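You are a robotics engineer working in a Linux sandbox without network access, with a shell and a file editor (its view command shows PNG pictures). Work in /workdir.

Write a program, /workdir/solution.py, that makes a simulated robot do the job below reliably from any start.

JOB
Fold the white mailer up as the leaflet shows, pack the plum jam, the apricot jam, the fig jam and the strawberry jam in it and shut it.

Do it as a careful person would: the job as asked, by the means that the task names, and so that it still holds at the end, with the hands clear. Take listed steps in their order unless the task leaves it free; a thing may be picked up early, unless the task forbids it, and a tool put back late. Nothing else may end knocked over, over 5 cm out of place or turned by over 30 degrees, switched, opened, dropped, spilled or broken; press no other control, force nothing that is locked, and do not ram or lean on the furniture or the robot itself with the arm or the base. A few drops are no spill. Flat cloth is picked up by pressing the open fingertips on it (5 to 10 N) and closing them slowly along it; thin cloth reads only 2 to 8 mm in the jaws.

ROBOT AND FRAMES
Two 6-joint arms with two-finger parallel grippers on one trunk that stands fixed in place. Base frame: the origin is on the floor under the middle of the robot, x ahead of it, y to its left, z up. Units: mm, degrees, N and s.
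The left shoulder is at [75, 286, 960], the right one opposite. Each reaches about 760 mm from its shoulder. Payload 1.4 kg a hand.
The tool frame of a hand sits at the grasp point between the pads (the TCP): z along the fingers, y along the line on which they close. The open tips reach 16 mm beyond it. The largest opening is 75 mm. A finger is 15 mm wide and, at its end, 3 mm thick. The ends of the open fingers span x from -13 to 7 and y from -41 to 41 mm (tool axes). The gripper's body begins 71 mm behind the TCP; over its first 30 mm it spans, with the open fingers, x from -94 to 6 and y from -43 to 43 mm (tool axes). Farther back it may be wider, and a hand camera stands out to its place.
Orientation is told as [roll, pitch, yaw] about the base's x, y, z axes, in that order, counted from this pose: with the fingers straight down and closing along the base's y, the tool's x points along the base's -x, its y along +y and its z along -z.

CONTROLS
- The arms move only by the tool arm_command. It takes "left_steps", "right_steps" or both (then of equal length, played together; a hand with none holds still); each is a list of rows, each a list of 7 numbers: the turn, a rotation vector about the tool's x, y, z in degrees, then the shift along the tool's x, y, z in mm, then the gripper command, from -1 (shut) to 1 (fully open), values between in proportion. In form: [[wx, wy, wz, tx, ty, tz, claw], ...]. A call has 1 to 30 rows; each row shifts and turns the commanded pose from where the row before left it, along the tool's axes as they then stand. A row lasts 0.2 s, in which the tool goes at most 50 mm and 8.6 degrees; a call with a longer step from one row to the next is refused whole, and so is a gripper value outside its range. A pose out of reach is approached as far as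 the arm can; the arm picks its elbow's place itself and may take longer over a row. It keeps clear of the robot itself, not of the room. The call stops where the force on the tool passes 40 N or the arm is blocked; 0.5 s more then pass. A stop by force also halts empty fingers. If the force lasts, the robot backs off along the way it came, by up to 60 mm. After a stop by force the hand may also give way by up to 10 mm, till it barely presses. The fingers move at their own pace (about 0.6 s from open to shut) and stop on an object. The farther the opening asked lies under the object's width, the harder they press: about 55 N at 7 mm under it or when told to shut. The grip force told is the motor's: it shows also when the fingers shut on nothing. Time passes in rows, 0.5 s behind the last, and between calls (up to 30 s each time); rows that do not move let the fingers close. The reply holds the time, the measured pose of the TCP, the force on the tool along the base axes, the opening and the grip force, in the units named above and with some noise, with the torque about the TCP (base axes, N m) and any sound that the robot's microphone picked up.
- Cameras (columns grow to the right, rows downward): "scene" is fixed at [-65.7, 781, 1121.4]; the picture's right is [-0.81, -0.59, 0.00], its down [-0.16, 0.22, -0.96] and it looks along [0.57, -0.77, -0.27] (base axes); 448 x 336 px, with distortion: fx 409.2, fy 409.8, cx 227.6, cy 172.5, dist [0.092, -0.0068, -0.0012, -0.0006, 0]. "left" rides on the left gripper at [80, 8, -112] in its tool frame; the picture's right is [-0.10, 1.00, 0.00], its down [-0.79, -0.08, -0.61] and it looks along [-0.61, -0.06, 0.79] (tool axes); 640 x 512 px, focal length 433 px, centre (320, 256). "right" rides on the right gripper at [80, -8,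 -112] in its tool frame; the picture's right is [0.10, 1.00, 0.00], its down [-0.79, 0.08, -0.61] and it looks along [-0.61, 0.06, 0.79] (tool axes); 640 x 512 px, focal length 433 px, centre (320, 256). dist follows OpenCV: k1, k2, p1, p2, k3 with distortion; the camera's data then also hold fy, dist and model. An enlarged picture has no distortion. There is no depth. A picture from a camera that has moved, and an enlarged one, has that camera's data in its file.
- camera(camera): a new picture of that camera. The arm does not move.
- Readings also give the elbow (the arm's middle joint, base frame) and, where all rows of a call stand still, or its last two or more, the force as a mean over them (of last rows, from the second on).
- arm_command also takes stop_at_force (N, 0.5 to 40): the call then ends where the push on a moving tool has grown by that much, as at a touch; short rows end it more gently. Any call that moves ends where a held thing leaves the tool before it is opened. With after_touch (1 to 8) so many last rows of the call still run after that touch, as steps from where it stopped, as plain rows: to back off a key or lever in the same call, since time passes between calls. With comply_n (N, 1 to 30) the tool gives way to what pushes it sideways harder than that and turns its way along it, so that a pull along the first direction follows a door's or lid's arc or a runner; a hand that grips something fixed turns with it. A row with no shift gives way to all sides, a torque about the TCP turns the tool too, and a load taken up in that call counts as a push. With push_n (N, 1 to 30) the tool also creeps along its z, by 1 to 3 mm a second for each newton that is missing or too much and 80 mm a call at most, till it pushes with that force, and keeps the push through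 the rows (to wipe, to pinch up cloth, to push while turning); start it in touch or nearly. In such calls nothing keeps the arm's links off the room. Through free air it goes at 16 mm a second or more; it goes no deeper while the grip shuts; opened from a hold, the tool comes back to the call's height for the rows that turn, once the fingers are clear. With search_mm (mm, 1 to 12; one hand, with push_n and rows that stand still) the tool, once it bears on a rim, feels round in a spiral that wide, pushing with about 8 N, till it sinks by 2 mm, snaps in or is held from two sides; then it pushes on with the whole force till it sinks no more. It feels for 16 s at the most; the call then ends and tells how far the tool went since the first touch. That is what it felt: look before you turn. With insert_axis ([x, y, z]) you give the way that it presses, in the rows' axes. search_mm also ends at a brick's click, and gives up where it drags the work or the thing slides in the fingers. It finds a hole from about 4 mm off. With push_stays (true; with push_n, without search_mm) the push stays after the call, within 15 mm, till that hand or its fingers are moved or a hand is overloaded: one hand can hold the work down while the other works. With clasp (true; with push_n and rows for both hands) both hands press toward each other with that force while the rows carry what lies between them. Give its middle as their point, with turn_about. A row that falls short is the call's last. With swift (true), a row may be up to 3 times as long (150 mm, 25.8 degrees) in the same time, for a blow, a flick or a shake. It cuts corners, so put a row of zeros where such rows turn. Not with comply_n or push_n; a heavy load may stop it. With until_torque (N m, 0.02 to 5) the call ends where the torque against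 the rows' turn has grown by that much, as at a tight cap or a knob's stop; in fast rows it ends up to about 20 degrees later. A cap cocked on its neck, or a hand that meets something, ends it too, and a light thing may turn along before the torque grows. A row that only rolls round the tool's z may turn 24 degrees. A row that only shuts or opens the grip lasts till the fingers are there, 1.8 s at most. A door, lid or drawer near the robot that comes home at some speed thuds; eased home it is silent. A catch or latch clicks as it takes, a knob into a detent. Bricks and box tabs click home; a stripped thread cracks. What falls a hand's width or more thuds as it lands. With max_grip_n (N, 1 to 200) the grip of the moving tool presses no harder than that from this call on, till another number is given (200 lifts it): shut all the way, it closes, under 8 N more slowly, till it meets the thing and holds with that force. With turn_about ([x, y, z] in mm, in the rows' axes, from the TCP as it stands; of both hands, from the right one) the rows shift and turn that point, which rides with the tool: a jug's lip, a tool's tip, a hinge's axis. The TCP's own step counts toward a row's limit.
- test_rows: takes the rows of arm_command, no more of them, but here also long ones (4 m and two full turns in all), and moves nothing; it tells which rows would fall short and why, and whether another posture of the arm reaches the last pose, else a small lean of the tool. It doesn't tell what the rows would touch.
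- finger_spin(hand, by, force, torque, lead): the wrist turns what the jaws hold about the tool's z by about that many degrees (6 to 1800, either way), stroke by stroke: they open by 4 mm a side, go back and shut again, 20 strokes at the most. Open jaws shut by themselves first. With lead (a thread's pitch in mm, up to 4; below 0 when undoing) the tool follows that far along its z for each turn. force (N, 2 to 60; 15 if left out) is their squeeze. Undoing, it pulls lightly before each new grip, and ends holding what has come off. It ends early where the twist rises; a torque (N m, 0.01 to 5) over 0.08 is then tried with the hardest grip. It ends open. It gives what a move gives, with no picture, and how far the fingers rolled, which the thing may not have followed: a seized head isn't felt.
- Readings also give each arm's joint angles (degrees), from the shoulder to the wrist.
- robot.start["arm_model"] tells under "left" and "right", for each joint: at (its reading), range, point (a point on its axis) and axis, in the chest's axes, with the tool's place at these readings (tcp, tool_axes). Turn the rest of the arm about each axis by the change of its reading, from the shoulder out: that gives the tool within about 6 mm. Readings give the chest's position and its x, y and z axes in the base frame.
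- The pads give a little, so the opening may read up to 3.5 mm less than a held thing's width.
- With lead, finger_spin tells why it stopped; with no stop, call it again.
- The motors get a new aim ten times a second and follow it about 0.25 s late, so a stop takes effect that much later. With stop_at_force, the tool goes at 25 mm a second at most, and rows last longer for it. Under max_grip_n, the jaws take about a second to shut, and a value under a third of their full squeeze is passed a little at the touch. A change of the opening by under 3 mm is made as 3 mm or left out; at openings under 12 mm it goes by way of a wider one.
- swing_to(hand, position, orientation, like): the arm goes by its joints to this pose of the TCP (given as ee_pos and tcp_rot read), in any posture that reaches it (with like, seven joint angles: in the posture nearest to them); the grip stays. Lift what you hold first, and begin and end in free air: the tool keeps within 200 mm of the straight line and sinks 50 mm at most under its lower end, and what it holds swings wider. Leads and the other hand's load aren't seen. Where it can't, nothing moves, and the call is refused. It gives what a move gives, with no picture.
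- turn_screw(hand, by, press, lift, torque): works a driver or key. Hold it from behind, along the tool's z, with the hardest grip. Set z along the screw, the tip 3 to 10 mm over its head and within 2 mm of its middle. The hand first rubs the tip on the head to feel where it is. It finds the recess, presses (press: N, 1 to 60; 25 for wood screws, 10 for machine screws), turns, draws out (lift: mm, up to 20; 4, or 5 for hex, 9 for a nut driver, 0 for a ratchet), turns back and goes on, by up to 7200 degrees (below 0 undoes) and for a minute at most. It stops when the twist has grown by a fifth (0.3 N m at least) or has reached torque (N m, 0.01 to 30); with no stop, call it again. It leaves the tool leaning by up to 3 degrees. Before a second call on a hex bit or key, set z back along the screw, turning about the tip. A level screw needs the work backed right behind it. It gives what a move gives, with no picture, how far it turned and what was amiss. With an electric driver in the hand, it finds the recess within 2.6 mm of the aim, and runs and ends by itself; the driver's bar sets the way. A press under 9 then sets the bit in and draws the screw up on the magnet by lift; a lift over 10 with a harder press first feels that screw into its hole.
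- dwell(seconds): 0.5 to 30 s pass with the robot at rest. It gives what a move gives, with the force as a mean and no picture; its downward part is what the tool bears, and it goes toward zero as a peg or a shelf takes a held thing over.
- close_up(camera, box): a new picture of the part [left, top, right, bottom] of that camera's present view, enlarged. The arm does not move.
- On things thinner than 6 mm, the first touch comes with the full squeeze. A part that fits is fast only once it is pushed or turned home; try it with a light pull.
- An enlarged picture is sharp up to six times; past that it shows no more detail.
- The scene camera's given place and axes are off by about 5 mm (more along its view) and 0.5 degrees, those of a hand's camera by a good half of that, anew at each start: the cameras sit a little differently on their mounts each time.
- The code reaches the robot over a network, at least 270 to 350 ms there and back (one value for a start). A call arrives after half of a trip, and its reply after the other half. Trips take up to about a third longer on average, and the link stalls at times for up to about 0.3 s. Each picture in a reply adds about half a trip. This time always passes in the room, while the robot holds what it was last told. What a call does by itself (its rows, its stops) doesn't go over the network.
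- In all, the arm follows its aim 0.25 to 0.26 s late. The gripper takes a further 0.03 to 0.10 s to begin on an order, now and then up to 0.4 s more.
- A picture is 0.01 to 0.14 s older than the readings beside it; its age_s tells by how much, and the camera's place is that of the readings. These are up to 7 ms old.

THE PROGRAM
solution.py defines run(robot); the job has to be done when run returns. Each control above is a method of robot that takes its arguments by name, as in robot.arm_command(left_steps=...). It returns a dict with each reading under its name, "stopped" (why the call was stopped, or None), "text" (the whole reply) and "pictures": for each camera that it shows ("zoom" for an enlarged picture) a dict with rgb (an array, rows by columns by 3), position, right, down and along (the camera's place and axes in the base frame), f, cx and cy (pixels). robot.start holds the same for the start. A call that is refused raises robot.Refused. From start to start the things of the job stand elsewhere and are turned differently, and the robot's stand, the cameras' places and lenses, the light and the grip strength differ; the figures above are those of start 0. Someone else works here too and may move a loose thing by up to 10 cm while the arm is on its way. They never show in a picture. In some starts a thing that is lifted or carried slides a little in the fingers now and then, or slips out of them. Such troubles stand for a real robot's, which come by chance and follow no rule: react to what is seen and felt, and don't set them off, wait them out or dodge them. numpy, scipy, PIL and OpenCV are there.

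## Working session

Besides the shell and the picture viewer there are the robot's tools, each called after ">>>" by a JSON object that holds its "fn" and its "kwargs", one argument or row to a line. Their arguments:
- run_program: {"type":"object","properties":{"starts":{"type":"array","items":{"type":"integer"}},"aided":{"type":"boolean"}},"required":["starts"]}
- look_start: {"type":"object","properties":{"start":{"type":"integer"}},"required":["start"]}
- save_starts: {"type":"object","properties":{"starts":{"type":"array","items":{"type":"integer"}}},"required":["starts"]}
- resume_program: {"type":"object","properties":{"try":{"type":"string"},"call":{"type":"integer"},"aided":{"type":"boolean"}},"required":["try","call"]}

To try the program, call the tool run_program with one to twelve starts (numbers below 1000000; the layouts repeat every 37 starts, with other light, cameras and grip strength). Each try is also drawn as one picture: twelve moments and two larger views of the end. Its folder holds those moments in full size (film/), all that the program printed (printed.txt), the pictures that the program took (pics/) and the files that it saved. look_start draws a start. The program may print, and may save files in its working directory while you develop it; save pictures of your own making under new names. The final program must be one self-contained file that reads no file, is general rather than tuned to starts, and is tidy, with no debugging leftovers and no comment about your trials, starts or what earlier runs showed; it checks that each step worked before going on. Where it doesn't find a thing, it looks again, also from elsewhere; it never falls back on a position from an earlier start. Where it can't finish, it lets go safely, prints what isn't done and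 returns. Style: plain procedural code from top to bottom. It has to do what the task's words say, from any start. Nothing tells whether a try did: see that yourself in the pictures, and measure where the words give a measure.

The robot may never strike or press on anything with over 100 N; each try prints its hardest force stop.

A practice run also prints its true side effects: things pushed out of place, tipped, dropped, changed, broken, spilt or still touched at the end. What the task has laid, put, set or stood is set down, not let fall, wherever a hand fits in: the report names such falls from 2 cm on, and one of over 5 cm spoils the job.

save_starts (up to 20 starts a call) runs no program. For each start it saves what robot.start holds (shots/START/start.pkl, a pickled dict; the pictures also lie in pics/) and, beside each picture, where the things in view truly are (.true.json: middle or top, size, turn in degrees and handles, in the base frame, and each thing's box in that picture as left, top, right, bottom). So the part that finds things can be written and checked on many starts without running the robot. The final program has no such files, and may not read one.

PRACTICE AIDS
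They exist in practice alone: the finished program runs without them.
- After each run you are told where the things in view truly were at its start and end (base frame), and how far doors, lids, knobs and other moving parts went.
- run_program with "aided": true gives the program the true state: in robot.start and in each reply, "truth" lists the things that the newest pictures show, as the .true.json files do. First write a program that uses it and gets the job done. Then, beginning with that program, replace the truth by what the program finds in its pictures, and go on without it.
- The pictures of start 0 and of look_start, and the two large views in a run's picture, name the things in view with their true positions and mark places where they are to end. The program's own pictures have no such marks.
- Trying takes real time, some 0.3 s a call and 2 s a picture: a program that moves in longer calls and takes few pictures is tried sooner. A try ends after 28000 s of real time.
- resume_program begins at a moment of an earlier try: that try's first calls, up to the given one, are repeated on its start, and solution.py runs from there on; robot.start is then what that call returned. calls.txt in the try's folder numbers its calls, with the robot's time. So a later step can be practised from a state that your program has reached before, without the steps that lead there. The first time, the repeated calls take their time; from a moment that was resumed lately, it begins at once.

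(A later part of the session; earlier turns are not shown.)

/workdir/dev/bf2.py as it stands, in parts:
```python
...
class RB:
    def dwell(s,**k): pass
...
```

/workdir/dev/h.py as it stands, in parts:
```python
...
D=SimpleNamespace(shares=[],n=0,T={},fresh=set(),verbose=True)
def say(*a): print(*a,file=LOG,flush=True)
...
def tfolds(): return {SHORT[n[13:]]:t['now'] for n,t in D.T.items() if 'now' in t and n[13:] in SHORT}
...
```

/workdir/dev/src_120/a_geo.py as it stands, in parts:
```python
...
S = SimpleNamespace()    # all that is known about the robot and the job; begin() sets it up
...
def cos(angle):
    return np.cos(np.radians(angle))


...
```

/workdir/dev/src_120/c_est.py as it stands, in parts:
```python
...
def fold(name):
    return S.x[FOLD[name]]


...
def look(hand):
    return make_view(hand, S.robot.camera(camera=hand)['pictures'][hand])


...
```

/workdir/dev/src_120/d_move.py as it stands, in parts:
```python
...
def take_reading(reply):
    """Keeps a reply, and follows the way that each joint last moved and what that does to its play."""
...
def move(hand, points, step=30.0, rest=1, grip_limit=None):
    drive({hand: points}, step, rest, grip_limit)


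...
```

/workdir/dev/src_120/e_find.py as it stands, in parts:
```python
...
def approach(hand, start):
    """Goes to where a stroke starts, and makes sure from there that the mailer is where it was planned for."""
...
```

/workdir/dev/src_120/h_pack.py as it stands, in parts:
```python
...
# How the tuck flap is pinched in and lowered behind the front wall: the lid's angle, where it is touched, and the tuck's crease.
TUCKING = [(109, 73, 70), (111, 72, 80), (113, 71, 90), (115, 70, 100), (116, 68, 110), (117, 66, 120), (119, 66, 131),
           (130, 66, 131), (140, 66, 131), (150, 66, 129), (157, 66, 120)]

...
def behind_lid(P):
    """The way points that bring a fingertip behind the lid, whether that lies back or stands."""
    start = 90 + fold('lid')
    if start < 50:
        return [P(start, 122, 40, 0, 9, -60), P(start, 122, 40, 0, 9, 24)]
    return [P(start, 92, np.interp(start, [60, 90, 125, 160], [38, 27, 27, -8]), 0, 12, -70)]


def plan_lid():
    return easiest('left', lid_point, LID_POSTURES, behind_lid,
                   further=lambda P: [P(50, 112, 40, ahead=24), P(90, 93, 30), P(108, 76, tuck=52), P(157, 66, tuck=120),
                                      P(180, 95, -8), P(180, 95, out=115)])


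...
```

```bash
cd /workdir; sed -n '/shut_lid 0/,$p' runs/120_start284/log.txt | cut -c1-150; grep -n "def square_wing" -B3 -A42 src/g_fold.py; for d in runs/120_start*; do sed -n '/shut_lid 0/,$p' $d/log.txt | grep -m1 '  \. ' | cut -c50-120; done
```

```text
== 461 t1232 shut_lid 0 [396. 107.  52.]
  fit 465 l [0.75]  moved [1. 1. 0.] off [-0. -7. -1.] tuck=81~1/80 wL=90~1/89 wR=90~2/90?
  fit 467 l [0.87]  moved [ 1.  1. -1.] off [-1. -8. -1.]
  . 468  l [121.   1.  97.] F [ 1.  1. -1.] g 75.0 0 wR=90 lid=-73 wL=89 tuck=80 B[397. 112.  53.]
  . 472  l [ -0.  -2. 122.] F [-1. -0.  2.] g 39.0 1 wR=90 lid=34 wL=89 tuck=126 B[397. 112.  53.]
  . 473  l [-23.  -3.  80.] F [-1.  0.  3.] g 45.6 1 wR=90 lid=66 wL=89 tuck=124 B[397. 112.  53.]
  . 474  l [-47.   3.  76.] F [ 1. -1.  0.] g 60.6 1 wR=90 lid=77 wL=89 tuck=100 B[397. 112.  53.]
  . 475  l [-74.   9.  62.] F [1. 1. 3.] g 75.0 0 wR=90 lid=89 wL=89 tuck=90 B[396. 112.  54.]
  . 476  l [-72.  11.  53.] F [-3.  8. 23.] g 75.0 0 wR=90 lid=92 wL=89 tuck=88 B[396. 112.  54.]
  fit 479 l [0.83]  moved [ 4.  1. -0.] off [ -1. -11.  -2.] lid=92~2/83WRONG tuck=81~2/96WRONG
  fit 481 l [0.89]  moved [-2.  2.  1.] off [  2. -11.  -2.] lid=117~19/83 tuck=81~2/96WRONG
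  fit 484 l [0.94]  moved [1. 2. 0.] off [  2. -13.  -2.] lid=82~0/83 tuck=81~2/96WRONG
  lid seen at 85.0 lid=83 wL=89 tuck=96 B[396. 112.  54.]
== 484 t1304 shut_lid 1 [398.  99.  52.]
  fit 486 l [0.79]  moved [1. 4. 1.] off [  4. -15.  -1.] tuck=87~1/96WRONG
  . 487  l [-77.  10.  63.] F [ 2. -1.  2.] g 75.0 0 wR=90 lid=89 wL=89 tuck=91 B[396. 112.  54.]
  . 488  l [-74.  11.  56.] F [-2.  3. 18.] g 75.0 1 wR=90 lid=91 wL=89 tuck=88 B[396. 112.  54.]
  fit 491 l [0.83]  moved [-1. -4.  0.] off [  1. -13.  -2.] lid=70~22/85 tuck=87~2/94WRONG
  fit 493 l [0.91]  moved [-2. -0.  1.] off [  2. -11.  -2.] lid=92~2/85WRONG tuck=87~2/94WRONG
  fit 496 l [0.9]  moved [0. 0. 0.] off [  1. -11.  -2.] lid=85~0/85 tuck=87~2/94WRONG
  lid seen at 86.0 lid=85 wL=89 tuck=94 B[396. 112.  54.]
== 496 t1340 shut_lid 2 [397. 101.  52.]
  fit 498 l [0.86]  moved [1. 3. 1.] off [  3. -14.  -2.]
  . 499  l [-77.   9.  64.] F [ 0. -1.  2.] g 75.0 0 wR=90 lid=89 wL=89 tuck=91 B[396. 112.  54.]
  . 500  l [-74.  10.  56.] F [-1.  3. 17.] g 75.0 1 wR=90 lid=91 wL=89 tuck=88 B[396. 112.  54.]
  fit 503 l [0.85]  moved [-0. -4.  0.] off [  1. -12.  -2.] lid=89~20/90
  fit 505 l [0.92]  moved [-1. -0.  0.] off [  2. -11.  -2.] lid=116~19/90
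  fit 508 l [0.94]  moved [1. 0. 0.] off [  0. -12.  -2.] lid=90~1/90
  lid seen at 91.0 lid=90 wL=89 tuck=89 B[396. 112.  54.]
== end 508 1375.7 lid=90 wL=89 tuck=89 B[396. 112.  54.]
495-    return plan
496-
497-
498:def square_wing(s, _):
499-    plan = placed_for(PACKING_PLACE, lambda: plan_square(s), 105)
500-    hand, P, start, peak = plan.hand, plan.point, plan.start, plan.peak
501-    approach(hand, lambda: P(start, out=90, grip=40))
502-    move(hand, [P(start, grip=40)], 15)
503-    move(hand, [P(start, shut=True)], 10, 3, 200)
504-    doubt(FOLD['wing', s], 25)
505-    move(hand, [P(angle, shut=True) for angle in [*np.linspace(start, peak, 6), peak, peak, (peak + 90) / 2, 90]], 10)
506-    move(hand, [P(90, grip=40)] * 2 + [P(90, out=90, grip=40)], 12, 2)
507-    check(hand, {('wing', s): 90})
508-
509-
510:def square_wings():
511-    """Sees to it that the lid's wings will go inside the side walls."""
512-    for name in [*WINGS, 'tuck']:
513-        doubt(FOLD[name], 8)
514-    until(lambda: max(map(spread, WINGS)) < 5, lambda _: survey('left', WINGS), 'the lid cannot be made out')
515-    for s in (1, -1):
516-        until(lambda: fold(('wing', s)) > 84, partial(square_wing, s), 'a wing of the lid leans outward', 3,
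517-              lambda: fold(('wing', s)) > 76)
518-
519-
520-def fold_up():
521-    crease_flaps()
522-    until(lambda: fold('front') > 81, raise_front_wall, 'the front wall does not stay up', 6)
523-    until(lambda: fold('back') > 74, raise_back_wall, 'the back wall does not stay up', 6)
524-    for hand in ('right', 'left'):
525-        until(lambda: ('outer', SIDE[hand]) in S.locked, partial(close_side, hand), f'the {hand} side wall is not locked')
526-    square_wings()
527-
528-
2 0 lid=-72 wL=87 wR=93 tuck=70 B[410. 116.  53.]
0 0 wR=94 lid=-72 wL=88 tuck=70 B[438.  74.  51.]
8 0 wL=89 lid=-75 tuck=67 wR=92 B[437.  79.  52.]
9 0 wR=90 wL=88 lid=-70 tuck=66 B[436.  82.  51.]
2 0 lid=-76 wL=90 wR=90 tuck=73 B[410.  97.  49.]
0 0 wR=91 wL=87 lid=-73 tuck=68 B[407.  96.  49.]
0 0 wR=90 lid=-73 wL=89 tuck=80 B[397. 112.  53.]
8 0 wL=88 lid=-70 tuck=64 wR=92 B[400.  89.  51.]
9 0 wR=91 lid=-70 wL=88 tuck=75 B[440. 128.  59.]
9 0 wR=93 lid=-74 wL=88 tuck=67 B[439.  83.  49.]
0 0 wR=91 lid=-71 wL=88 tuck=70 B[397. 109.  51.]
7 0 wL=90 lid=-73 tuck=68 wR=93 B[440.  81.  52.]
```

```bash
cd /workdir; for s in 284 286 285 287; do echo $s; grep -n "tuck" runs/120_start$s/log.txt | grep -v "fit" | sed -n 1,400p | python3 -c "
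import sys,re
o=[]
for l in sys.stdin:
    m=re.search(r'tuck=(-?\d+)',l); n=re.search(r'(?:\.|==) (\d+)',l)
    if '==' in l: o.append('['+l.split('== ')[1].strip()[:34]+']')
    elif m and (not o or not o[-1].endswith(':'+m[1])): o.append(n[1]+':'+m[1])
print(*o)"; done; grep -n "def fold_flap" -B22 -A75 src/g_fold.py
```

```text
284
[138 t390 lift_flap l 14 [-1, 0] tu] 144:14 [148 t418 lift_flap l 14 [-1, 0] tu] 155:13 156:56 157:19 [158 t444 fold_flap l 14 [-1, 0] tu] 159:19 162:65 164:150 165:81 203:80 472:126 473:124 474:100 475:90 476:88 112:96 487:91 488:88 112:94 499:91 500:88 112:89 [end 508 1375.7 lid=90 wL=89 tuck=8]
286
[148 t407 lift_flap l 14 [-1, 0] tu] 155:16 156:58 157:26 [158 t435 fold_flap l 14 [-1, 0] tu] 159:26 163:70 165:134 166:74 399:73 497:75 501:127 502:123 503:101 504:91 505:88 [end 513 1360.9 lid=92 wL=89 tuck=8]
285
[175 t474 lift_flap l 14 [-1, 0] tu] [183 t495 lift_flap l 14 [-1, 0] tu] 189:13 190:57 191:27 [192 t519 fold_flap l 14 [-1, 0] tu] 193:27 196:77 197:123 198:65 231:64 468:121 469:118 470:99 471:92 472:88 [end 480 1267.6 wL=89 lid=92 tuck=8]
287
[151 t432 lift_flap l 14 [-1, -5] t] 158:15 159:12 [162 t462 fold_flap l 14 [-1, 0] tu] 163:12 167:28 [170 t486 fold_flap l 14 [-1, 0] tu] 171:28 175:77 176:129 177:68 336:67 521:130 522:126 523:100 524:91 525:88 [end 533 1434.6 lid=92 wL=89 tuck=8]
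43-        inside = near / 2 - (fingertips(hand) - world([*crease, 0])) @ heading(S.x[BOX[2]] + out)
44-        if inside > 6:
45-            break
46-    move(hand, [J(inside, bias, near, -1, press, share=0.4)] * 2, 12, 0)
47-    span, tilt = gap(hand), bias + 14
48-    move(hand, [hooked(angle, press) for angle in (0, 0, 0.7, 1.5, 2.2, 3, 4, 6, 9, 14)], 10)
49-    if gap(hand) > depth - 8 and squeeze(hand) > 3:
50-        inside, span, tilt = inside + gap(hand) - span, gap(hand), plan.tilt
51-        move(hand, [hooked(angle, 20) for angle in np.linspace(16, tilt - bias, 8)], 10, 2, 12)
52-    span = gap(hand)
53-    move(hand, [J(inside, tilt, span, 3), J(inside, tilt, min(span + 14, 75), 4), J(inside, tilt, 75, 8),
54-                J(inside - 4, tilt / 2, 75, 30), J(inside - 4, 0, 75, 70)], 10, 2, 200)
55-    check(hand, {name: 0.45 * tilt * (span > depth - 12)})
56-
57-
58-def plan_fold(hand, name, angle):
59-    depth = FLAPS[name][2]
60-    inside = 69 - depth * cos(angle)
61-    return plan_jaws(hand, name, [(inside, -1, 75, 0, 18), (inside, -1, 75, max(depth * sin(angle) + 45, 85)), (inside, 54, 50),
62-                                  (inside, 54, 8)])
63-
64-
65:def fold_flap(plan, name):
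66-    """Gets a fingertip behind a flap that stands off the table and shuts the jaws over it.
67-
68-    The tuck flap is folded less than the others: its spring against the front wall is what keeps the lid shut.
69-    """
70-    hand, J, depth, start = plan.hand, plan.point, FLAPS[name][2], fold(name)
71-    inside, height = 69 - depth * cos(start), depth * sin(start)
72-    most = 54 if name != 'tuck' else 47 if start < 50 else 49
73-    last_grip = 7 if name != 'tuck' else inside * cos(most) + 4.5
74-    approach(hand, lambda: J(inside, -1, 75, height + 45))
75-    doubt(FOLD[name], 35)
76-    arc = []
77-    for angle in np.arange(start + 2, 170, 4):
78-        edge = np.array([inside + depth * cos(angle), depth * sin(angle)])
79-        reach = np.sqrt(max(edge @ edge - height ** 2, 100))
80-        tilt = np.degrees(np.arctan2(edge[1], edge[0]) - np.arctan2(height, reach))
81-        if tilt > most:
82-            break
83-        arc.append(J(inside, tilt, min(reach - 4, 75), 0, 20))
84-    move(hand, [J(inside, -1, 75, 15), J(inside, -1, 75, -2), J(inside, 1, 75, 0, 18)] + [J(inside, 1, 66, 0, 18)] * 2 + arc,
85-         12, 0, 10)
86-    move(hand, [J(inside, most, grip, 0, 17) for grip in np.linspace(max(reach - 6, last_grip), last_grip, 12)], 10, 3, 200)
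87-    move(hand, [J(inside, most, last_grip + 23, 0, 10), J(inside, most - 15, 60, 0, 4), J(inside, 20, 75, 4),
88-                J(inside, 0, 75, 85)], 10, 2)
89-    check(hand, {name: 23 + most})
90-
91-
92-def plan_press(hand, name):
93-    depth = FLAPS[name][2]
94-    inside = min(depth + 6, 68 - depth * cos(fold(name)))
95-    plan = plan_jaws(hand, name, [(inside, 0, 75, 0, 16), (inside, 0, 75, depth + 35), (inside, 25, inside), (inside, 40, 33)])
96-    plan.inside = inside
97-    return plan
98-
99-
100-def press_flap(plan, name):
101-    """Presses a standing flap down nearly flat on its panel, after which it stays upright."""
102-    hand, J, depth, inside = plan.hand, plan.point, FLAPS[name][2], plan.inside
103-    approach(hand, lambda: J(inside, 0, 75, depth + 30))
104-    doubt(FOLD[name], 25)
105-    move(hand, [J(inside, 0, 75, 15), J(inside, 0, 75, -2), J(inside, 3, 75, 0, 16)], 12)
106-    arc = [J(inside, 12, inside + 8, 0, 18), J(inside, 25, inside + 2, 0, 20)]
107-    for angle in np.linspace(125, 168, 9):
108-        radius = np.interp(angle, [125, 170], [0.6 * inside, depth - 11])
109-        du, dz = inside + radius * cos(angle) + 2 * sin(angle), radius * sin(angle) - 2 * cos(angle) - 1.4
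110-        arc.append(J(inside, np.degrees(np.arctan2(dz, du)), np.hypot(du, dz) - 1, 0, 24, share=angle <= 140))
111-    move(hand, arc, 10, 4)
112-    move(hand, [J(inside, 30, 35, 0, 14), J(inside, 25, inside, 0, 6), J(inside, 8, 75, 2), J(inside - 5, 0, 75, depth + 35)],
113-         14, 2)
114-    S.pressed.add(name)
115-    check(hand, {name: 92})
116-
117-
118-def next_stroke(hand, name, attempt):
119-    """The planner and the stroke that take a flap one step further."""
120-    if fold(name) < 13:
121-        return lambda: plan_lift(hand, name), partial(lift_flap, name=name, attempt=attempt)
122-    if fold(name) < 60 or name not in WINGS:
123-        return lambda: plan_fold(hand, name, fold(name)), partial(fold_flap, name=name)
124-    return lambda: plan_press(hand, name), partial(press_flap, name=name)
125-
126-
127-def raise_handle(attempt):
128-    """Works on the flap that is best within reach, to drag the blank by. If none is, slides the blank nearer."""
129-    def merit(choice):
130-        score = min(next_stroke(*choice, attempt)[0]().score, plan_fold(*choice, 25).score, 9)
131-        return score + 6 * (fold(choice[1]) >= 13) + 2 * (choice[0] == 'left') + 2 * (choice[1] in WINGS)
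132-
133-    choice = max(product(SIDE, [*WINGS, 'front', 'tuck']), key=merit)
134-    if merit(choice) < 4:
135-        return slide(np.array([max(365, S.edge + 45), 195]))
136-    planner, stroke = next_stroke(*choice, attempt)
137-    stroke(planner())
138-
139-
140-def raise_flap(name, least, usual):
```

```bash
cd /workdir; python3 - <<'E'
import glob,re
for d in sorted(glob.glob('runs/109_start*')+glob.glob('runs/111_start*')+glob.glob('runs/120_start*')+glob.glob('runs/10[5-8]_start*')):
    try: t=open(d+'/log.txt').read()
    except: continue
    o=[]
    for part in t.split('\n== '):
        h=part.split('\n')[0]
        if 'fold_flap' in h and 'tuck' in h:
            v=[int(m) for l in part.split('\n') if l.startswith('  . ') for m in re.findall(r'tuck=(\d+)',l)]
            f=re.findall(r'tuck=\d+~\d+/(\d+)',part)
            L=[l for l in part.split('\n') if l.startswith('  . ')]
            pk=max(L,key=lambda l:int((re.findall(r'tuck=(\d+)',l) or [0])[0]))
            o.append(f"{h.split()[3]} {v[0] if v else ''}>{max(v) if v else ''}>{f[-1] if f else v[-1]} {re.search(r' g [0-9.]+ [0-9]+',pk)[0]} {re.search(r'\[.*?\]',pk)[0]}")
    if o: print(d[5:].replace('_start',' '),' | '.join(o))
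E
sed -n 1,30p src/g_fold.py; sed -n 140,175p src/g_fold.py; sed -n 478,496p src/g_fold.py
```

```text
108 234 l 26>131>72  g 17.4 0 [217.  34.   8.]
108 235 l 25>123>68  g 16.5 0 [217.  31.   6.]
108 236 l 25>128>70  g 17.0 0 [218.  30.   8.]
108 237 l 27>135>73  g 18.1 0 [216.  32.   7.]
108 238 l 25>126>67  g 17.7 0 [218.  32.   6.]
108 239 l 26>125>66  g 17.2 0 [217.  30.   7.]
108 240 l 26>133>73  g 16.3 0 [218.  33.   9.]
108 241 l 25>127>67  g 17.3 0 [216.  30.   8.]
108 242 l 29>133>70  g 18.9 0 [213.  32.   7.]
108 243 l 35>127>74  g 20.5 0 [214.  30.   7.]
108 244 l 28>130>69  g 18.2 0 [216.  32.   7.]
108 245 l 25>128>70  g 16.9 0 [218.  32.   8.]
109 241 l 33>126>73  g 20.4 0 [216.  29.  10.]
109 246 l 27>125>67  g 17.8 0 [217.  31.   8.]
109 247 l 28>132>70  g 16.7 0 [217.  29.   6.]
109 248 l 25>125>69  g 16.8 0 [218.  32.   7.]
109 249 l 26>127>67  g 16.7 0 [216.  34.   5.]
109 250 l 25>132>74  g 17.9 0 [218.  30.   8.]
109 251 l 26>128>70  g 17.4 0 [217.  32.   6.]
109 252 l 25>132>70  g 18.0 0 [215.  35.   6.]
109 253 l 19>100>52  g 18.2 17 [232.  34.  28.] | l 52>150>77  g 9.8 8 [199.  28.   2.]
109 254 l 26>126>69  g 17.9 0 [216.  32.   6.]
109 255 l 27>125>66  g 18.3 0 [216.  32.   8.]
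109 256 l 27>127>67  g 17.5 0 [218.  32.   7.]
111 257 l 26>128>68  g 17.8 0 [216.  33.   7.]
111 259 l 26>129>70  g 17.2 0 [217.  32.   7.]
111 267 l 25>128>67  g 17.4 0 [216.  32.   7.]
111 269 l 24>132>70  g 17.2 0 [216.  32.   6.]
111 270 l 12>29>29  g 55.0 0 [235.  30.  20.] | l 29>125>66  g 18.9 0 [215.  30.   8.]
111 271 l 28>121>65  g 17.9 0 [218.  29.   8.]
111 272 l 25>92>48  g 23.2 33 [226.  39.  28.] | l 48>151>77  g 9.5 11 [202.  32.   3.]
111 273 l 26>128>69  g 17.9 0 [216.  32.   7.]
111 274 l 25>126>68  g 17.6 0 [217.  30.   6.]
111 275 l 26>125>68  g 17.9 0 [217.  32.   7.]
111 276 l 27>125>68  g 18.1 0 [216.  31.   7.]
111 277 l 26>132>73  g 16.8 0 [219.  30.   9.]
120 278 l 26>130>71  g 16.8 0 [219.  31.   7.]
120 279 l 25>128>69  g 18.0 0 [218.  32.   6.]
120 280 l 29>130>69  g 17.5 0 [215.  30.   6.]
120 281 l 26>126>67  g 16.5 0 [217.  33.   6.]
120 282 l 27>124>66  g 18.0 0 [215.  31.   8.]
120 283 l 26>127>70  g 16.4 0 [217.  30.   8.]
120 284 l 19>150>81  g 15.6 0 [220.  31.   7.]
120 285 l 27>123>65  g 17.9 0 [216.  31.   7.]
120 286 l 26>134>74  g 16.4 0 [216.  34.   7.]
120 287 l 12>28>28  g 55.4 0 [235.  30.  21.] | l 28>129>68  g 17.2 0 [216.  31.   7.]
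120 288 l 26>133>71  g 17.3 0 [215.  32.   7.]
120 289 l 26>126>67  g 17.1 0 [215.  32.   6.]
# ---------------------------------------------------------------- creasing flaps that lie flat
# A crease keeps about 0.6 of what it is bent beyond 14 degrees, so a flap has to go far past upright to stay upright.

def plan_jaws(hand, name, keys):
    """Plans a stroke in which one fingertip pins the card inside a crease while the jaws tilt about it."""
    crease, out, _ = FLAPS[name]
    way = heading(out)

    def point(option, inside, tilt, grip, z=0, press=0, shut=False, share=1):
        flip, slant = option
        aside = {'tuck': -30 * flip, 'front': -30}.get(name, 0)
        pivot = np.array([crease[0], crease[1] + aside, CARD + z + 4 * abs(sin(slant))]) - inside * way
        axes = rot(tilt * heading(out - 90)) @ rot(slant * way) @ tool_axes(out + 90 * flip)
        result = at(pivot, axes, grip, flip, [0, 0, -press], shut)
        result.off[1] *= share
        return result

    options = [(abs(slant) / 6, (flip, slant)) for flip in (1, -1) for slant in range(-35, 36, 5)]
    return easiest(hand, point, options, lambda P: [P(*key) for key in keys])


def plan_lift(hand, name):
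    depth, tilt = FLAPS[name][2], 46 if name[0] == 'inner' else 54
    plan = plan_jaws(hand, name, [(65 - depth, -6, 75, 0, 16), (7, -6, 75, 70), (7, tilt, depth), (7, tilt, 75, 8)])
    plan.tilt = tilt
    return plan


def lift_flap(plan, name, attempt):
    """Hooks the free edge of a flat flap with one fingertip and swings it up, so that it keeps standing off the table."""
def raise_flap(name, least, usual):
    """Works on a flap till it stays at this angle or more; a wing also till it has been pressed."""
    def stroke(attempt):
        planner, work = next_stroke('left', name, attempt)
        work(placed_for(usual, planner))

    until(lambda: fold(name) >= least and (name in S.pressed or name not in WINGS), stroke, 'a flap could not be raised', 16)


def crease_flaps():
    """Creases what cannot be backed up later: the lid's wings and tuck, and the inner walls."""
    until(handles, raise_handle, 'no flap could be raised', 12)
    for name in sorted(WINGS, key=fold, reverse=True):
        raise_flap(name, 84, (365, 195, 12))
    for name in (('inner', 1), ('inner', -1)):
        raise_flap(name, 13, (385, 200, 8))
    raise_flap('tuck', 60, (360, 185, 62))


# ---------------------------------------------------------------- the front and the back wall

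def plan_hold(hand, options, grip, press, worker):
    """Plans how a hand presses the floor down with its fingertips, clear of the working hand."""
    def point(option, z=0, force=0):
        return at([*option[0], CARD + z], tool_axes(*option[1:]), grip, 0, [0, 0, -force])

    plan = easiest(hand, point, options, lambda P: [P(0, press), P(100)], worker)
    plan.press = press
    return plan


def hold_down(plan):
    hand, P = plan.hand, plan.point
    approach(hand, lambda: P(100))
    move(hand, [P(12), P(-2), P(0, plan.press)], 15)
    S.holding[hand] = S.aim[hand]
        for name in parts:
            expect(FOLD[name], 90, 0)
            S.locked.add(name)


def plan_square(s):
    """Plans how a wing that has come to lean outward is bent so far inward that it springs back to upright."""
    start = fold(('wing', s))
    peak = start + 16 + (94 - start) / 0.6

    def point(option, angle, **more):
        return wing_point(option, s, {('wing', s): angle}, **more)

    options = [(abs(slant) / 6, (flip, slant)) for flip in (0, 180) for slant in range(-36, 37, 6)]
    plan = max((easiest(hand, point, options, lambda P: [P(start, out=90, grip=40), P(start), P(peak), P(90, out=90, grip=40)])
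                for hand in SIDE), key=lambda plan: plan.score)
    plan.start, plan.peak = start, peak
    return plan
```

```bash
cd /workdir; grep -A16 "fold_flap.*tuck" runs/111_start272/log.txt | cut -c1-150 | head -40; grep -A9 "fold_flap.*tuck" runs/120_start284/log.txt | cut -c1-150; diff <(grep -A26 "^def fold_flap" runs/111_start272/solution.py) <(grep -A26 "^def fold_flap" src/g_fold.py)
```

```text
== 149 t417 fold_flap l 14 [-1, 0] tuck [382. 186.  63.]
  . 150  l [251.  32.  75.] F [-2.  2.  1.] g 75.0 0 wR=90 tuck=25 wL=89 B[378. 175.  61.]
  fit 151 l [0.71]  moved [ 0. -0.  1.] off [ 3. 11.  1.]
  . 154  l [231.  33.  20.] F [ 4.  3. 16.] g 49.8 8 wR=90 tuck=66 wL=89 B[375. 164.  61.]
  . 155  l [226.  39.  28.] F [-9.  0. 35.] g 23.2 33 wR=90 iL=22 tuck=92 wL=89 B[376. 171.  60.]
  . 156  l [251.  30.  90.] F [-1.  3. -0.] g 75.0 0 wR=90 iL=22 tuck=48 wL=89 B[374. 166.  60.]
  fit 157 l [0.76]  moved [9. 5. 1.] off [ 5. 11.  2.] tuck=51~1/48
== 157 t441 fold_flap l 14 [-1, 0] tuck [379. 177.  62.]
  . 158  l [237.  31.  91.] F [ 1. -1. -0.] g 75.0 0 wR=90 tuck=48 wL=89 B[374. 166.  60.]
  fit 160 l [0.79]  moved [-1. -0. -0.] off [ 4. 12.  2.]
  . 162  l [202.  32.   3.] F [ 5.  0. 18.] g 9.5 11 wR=90 tuck=151 wL=89 B[375. 166.  60.]
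  . 163  l [207.  32.  11.] F [ 3. -0. 15.] g 25.5 0 wR=90 tuck=127 wL=89 B[375. 165.  61.]
  . 164  l [235.  30.  88.] F [-2.  3. -1.] g 75.0 0 wR=90 iL=22 tuck=77 wL=89 B[375. 165.  60.]
  fit 165 l [0.85]  moved [3. 2. 1.] off [ 3. 10.  2.] tuck=79~1/77
== 165 t466 raise_front_wall 0 [378. 175.  62.]
== 165 t466 lift_flap l 12 [1, 0] front 0 [378. 175.  62.]
  . 166  l [-94. -30.  67.] F [-0. -3. -0.] g 75.0 0 iR=18 B[375. 165.  60.]
  fit 167 l [0.89]  moved [ 6.  1. -2.] off [-1.  6.  2.]
  . 168  l [-93. -28.   4.] F [-0. -3. 14.] g 74.8 0 iR=18 B[375. 165.  60.]
  . 169  l [-88. -29.   1.] F [-5. -1.  8.] g 66.5 1 iR=18 B[375. 165.  60.]
  . 170  l [-84. -29.   1.] F [-4. -0.  7.] g 66.5 2 iR=18 B[376. 166.  61.]
  . 171  l [-87. -29.  -1.] F [ 2. -2. 20.] g 66.0 0 iR=18 B[376. 166.  61.]
  . 172  l [-85. -29.   7.] F [-3. -1. 16.] g 64.0 6 front=14 iR=18 B[376. 166.  61.]
  . 173  l [-71. -30.  24.] F [-4. -0. 15.] g 59.0 10 front=56 iR=18 B[377. 167.  61.]
== 158 t444 fold_flap l 14 [-1, 0] tuck [353. 177.  63.]
  . 159  l [254.  31.  66.] F [ 1. -1.  0.] g 75.0 0 wR=90 wL=90 tuck=19 B[349. 180.  64.]
  fit 160 l [0.89]  moved [1. 0. 0.] off [ 3. -4. -1.]
  . 162  l [236.  31.  18.] F [ 3.  1. 17.] g 53.1 4 wR=90 wL=90 tuck=65 B[347. 173.  64.]
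  . 164  l [220.  31.   7.] F [ 2. -3. 10.] g 15.6 0 wR=90 wL=90 tuck=150 B[359. 198.  63.]
  . 165  l [254.  31.  90.] F [-2.  3. -1.] g 75.0 0 wR=90 iL=16 wL=90 tuck=81 B[359. 198.  63.]
  fit 166 l [0.96]  moved [-21.   2.   0.] off [ 2. -6. -1.] tuck=82~1/81
== 166 t468 raise_front_wall 0 [361. 192.  62.]
== 166 t468 lift_flap l 14 [1, 0] front 0 [361. 192.  62.]
  . 167  l [-90. -30.  66.] F [ 0. -1.  0.] g 75.0 0 iR=16 B[359. 198.  63.]
```

```bash
cd /workdir; python3 - <<'E'
s=open('src/g_fold.py').read()
s=s.replace("""    most = 54 if name != 'tuck' else 47 if start < 50 else 49
    last_grip = 7 if name != 'tuck' else inside * cos(most) + 4.5
""","""    most, pin = (54, 17) if name != 'tuck' else (47 if start < 50 else 49, 22)
    last_grip = 7 if name != 'tuck' else max(inside, 18) * cos(most) + 4.5
""")
s=s.replace("arc.append(J(inside, tilt, min(reach - 4, 75), 0, 20))","arc.append(J(inside, tilt, np.clip(reach - 4, last_grip - 1, 75), 0, 20))")
s=s.replace("move(hand, [J(inside, most, grip, 0, 17) for grip in","move(hand, [J(inside, most, grip, 0, pin) for grip in")
open('src/g_fold.py','w').write(s)
s=open('src/h_pack.py').read()
s=s.replace("""(117, 66, 120), (119, 66, 131),
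           (130, 66, 131), (140, 66, 131), (150, 66, 129), (157, 66, 120)]""","""(117, 66, 120), (119, 66, 128),
           (130, 66, 128), (140, 66, 128), (150, 66, 127), (157, 66, 120)]""")
open('src/h_pack.py','w').write(s)
E
cat > dev/j.py <<'E'
BATCHES=['120']
def job():
    D.zlog=130
    for wait in (20,0,20):
        P, start = plan_lid().point, 90 + fold('lid')
        approach('left', lambda: behind_lid(P)[0])
        move('left', [P(170, 85, -8, 4), P(175, 92, -8, 6)], 8, 2)
        move('left', [P(181, 95, -8, 12)], 8, 3)
        if wait: take_reading(S.robot.dwell(seconds=wait))
        move('left', [P(180, 95, -8, 0, 10), P(180, 95, -8, 0, 70), P(180, 95, 0, 0, 115)], 12, 2)
        for k in range(3):
            look('left'); say('after',wait,S.reading['clock'],tfolds()['lid'],tfolds()['tuck']); take_reading(S.robot.dwell(seconds=10))
E
dev/mk.sh dev/r.py dev/j.py
```

```text
(no output)
```

>>> {"fn": "resume_program", "kwargs": {
  "try": "120_start284",
  "call": 484,
  "aided": true
}}

```text
start 284: the program ran to its end; ended at 1492 s after 35 calls; force stops 0; side effects: none; picture: runs/121_start284/film.png
truly, at the start (base frame, mm): white mailer middle [380.0, 279.0, 771.0], turned -103.0 degrees; plum jam middle [431.0, -228.0, 799.0], turned 77.0 degrees; white mailer inside top [384.0, 278.0, 773.0], turned -103.0 degrees; apricot jam middle [465.0, -156.0, 799.0], turned 53.0 degrees; fig jam middle [392.0, -122.0, 799.0], turned 77.0 degrees; strawberry jam middle [359.0, -195.0, 799.0], turned 53.0 degrees; white mailer right inner wall middle [339.0, 94.0, 771.0], turned to 0.0 degrees (shut 90.0, open 0.0); white mailer right wall top middle [347.0, 128.0, 771.0], turned to 0.0 degrees (shut 90.0, open 0.0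); white mailer right outer wall middle [354.0, 162.0, 771.0], turned to -0.0 degrees (shut 90.0, open 0.0); white mailer right front ear middle [271.0, 190.0, 771.0], turned to -0.0 degrees (shut 90.0, open 0.0); white mailer right back ear middle [442.0, 152.0, 771.0], turned to 0.0 degrees (shut 90.0, open 0.0); white mailer front wall middle [294.0, 298.0, 771.0], turned to 0.0 degrees (shut 90.0, open 0.0); white mailer back wall middle [467.0, 260.0, 771.0], turned to -0.0 degrees (shut 90.0, open 0.0); white mailer right lid wing middle [531.0, 143.0, 771.0], turned to 0.0 degrees (shut 90.0, open 0.0); white mailer lid middle [553.0, 241.0, 771.0], turned to 0.0 degrees (shut 90.0, open 0.0); white mailer left front ear middle [319.0, 406.0, 771.0], turned to -0.0 degrees (shut 90.0, open 0.0)
truly, at the end (base frame, mm): white mailer lid middle [397.0, 112.0, 832.0], turned to 91.2 degrees (shut 90.0, open 0.0); white mailer front wall middle [362.0, 65.0, 803.0], turned to 89.4 degrees (shut 90.0, open 0.0); white mailer tuck flap middle [364.0, 67.0, 802.0], turned to 88.4 degrees (shut 90.0, open 0.0); white mailer left wall top middle [328.0, 162.0, 835.0], turned to 89.7 degrees (shut 90.0, open 0.0); white mailer right wall top middle [465.0, 61.0, 834.0], turned to 90.9 degrees (shut 90.0, open 0.0); white mailer right front ear middle [446.0, 35.0, 802.0], turned to 89.5 degrees (shut 90.0, open 0.0); white mailer right lid wing middle [459.0, 66.0, 809.0], turned to 89.6 degrees (shut 90.0, open 0.0); white mailer right inner wall middle [462.0, 63.0, 803.0], turned to 88.5 degrees (shut 90.0, open 0.0); white mailer left outer wall middle [325.0, 164.0, 803.0], turned to 89.6 degrees (shut 90.0, open 0.0); white mailer right outer wall middle [468.0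, 59.0, 803.0], turned to 89.6 degrees (shut 90.0, open 0.0); white mailer back wall middle [430.0, 157.0, 803.0], turned to 91.0 degrees (shut 90.0, open 0.0); jam tray middle [412.0, -175.0, 776.0], turned 65.0 degrees
truly, parts that move: white mailer right inner wall turns from 90 (shut) to 0 (open) degrees: 0 at the start, 0 to 121.4 on the way, 88.5 at the end; white mailer right wall top turns from 90 (shut) to 0 (open) degrees: 0 at the start, -0.8 to 92.3 on the way, 90.9 at the end; white mailer right outer wall turns from 90 (shut) to 0 (open) degrees: -0 at the start, -0.1 to 90.4 on the way, 89.6 at the end; white mailer right front ear turns from 90 (shut) to 0 (open) degrees: -0 at the start, -45.7 to 167 on the way, 89.5 at the end; white mailer right back ear turns from 90 (shut) to 0 (open) degrees: 0 at the start, -77.4 to 169.2 on the way, 89.5 at the end; white mailer front wall turns from 90 (shut) to 0 (open) degrees: 0 at the start, 0 to 153.8 on the way, 89.4 at the end; white mailer back wall turns from 90 (shut) to 0 (open) degrees: -0 at the start, -0.1 to 161.1 on the way, 91 at the end; white mailer right lid wing turns from 90 (shut) to 0 (open) degrees: 0 at the start, 0 to 165 on the way, 89.6 at the end
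```

```bash
cd /workdir; cut -c1-150 runs/121_start284/log.txt
```

```text
resumed /workdir/runs/120_start284/cp_484.pkl
  fit 486 l [0.63]  moved [2. 2. 1.] off [  1. -14.  -1.] tuck=83~2/96WRONG
  . 487  l [-77.  10.  63.] F [ 2. -0.  2.] g 75.0 0 wR=90 lid=88 wL=89 tuck=91 B[396. 112.  54.]
  . 488  l [-75.  11.  55.] F [-2.  3. 18.] g 75.0 0 wR=90 lid=91 wL=89 tuck=88 B[396. 112.  54.]
after 20 1341.5 86.6 92.9
after 20 1353.0 86.6 92.9
after 20 1364.4 86.6 92.9
  fit 498 l [0.87]  moved [-1.  1.  2.] off [  4. -14.  -1.]
  . 499  l [-76.  10.  62.] F [ 1. -0.  3.] g 75.0 0 wR=90 lid=90 wL=89 tuck=90 B[396. 112.  54.]
  . 500  l [-73.  11.  56.] F [-2.  3. 19.] g 75.0 1 wR=90 lid=91 wL=89 tuck=88 B[396. 112.  54.]
after 0 1389.0 86.6 92.8
after 0 1400.5 86.6 92.8
after 0 1412.0 86.6 92.8
  fit 509 l [0.87]  moved [-0. -1.  1.] off [  4. -14.  -2.]
  . 510  l [-77.   9.  64.] F [1. 1. 2.] g 75.0 0 wR=90 lid=89 wL=89 tuck=91 B[396. 112.  54.]
  . 511  l [-75.  10.  57.] F [-1.  2. 17.] g 75.0 0 wR=90 lid=91 wL=89 tuck=88 B[396. 112.  54.]
after 20 1457.7 91.2 88.4
after 20 1469.2 91.2 88.4
after 20 1480.6 91.2 88.4
== end 519 1492.1 wR=90 lid=91 wL=89 tuck=88 B[397. 112.  54.]
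```

```bash
cd /workdir && wc -l src/*.py && ls dev | head -80 && cat dev/mk.sh
```

```text
   150 src/a_geo.py
    98 src/b_card.py
   387 src/c_est.py
   295 src/d_move.py
   297 src/e_find.py
   194 src/f_place.py
   528 src/g_fold.py
   321 src/h_pack.py
  2270 total
base.py
bf.py
bf2.py
bw.sh
cal1.py
cal2.py
cal3.py
card.py
comp.py
dry.py
e1.py
e10.py
e11.py
e2.py
e3.py
e4.py
e5.py
e6.py
e7.py
e8.py
e9.py
eartest.py
eartest2.py
edges.py
fl.py
fl2.py
fl3.py
ftest.py
g.sh
h.py
index.pkl
index.py
j.py
j2.py
j_117.py
jdata.py
jev2.py
jev3.py
jev4.py
jev5.py
jeval.py
jtest.py
jz.py
kin.py
kinfit.py
l.sh
last.sh
latch.py
lay.py
layouts.py
lid.py
lj.py
lj0.py
lj1.py
lj2.py
lt.sh
map.py
mk.sh
mont.py
off.py
ov.py
p27.py
p27b.py
pin.py
r.py
rect.py
replay.py
roll.sh
s.py
s_old.py
src_079
src_081
src_093
src_098
src_102
src_103
src_108
src_109
src_110
src_111
#!/bin/bash
cd /workdir; cat src/[a-y]_*.py dev/h.py "$@" > solution.py; python3 -m py_compile solution.py
```

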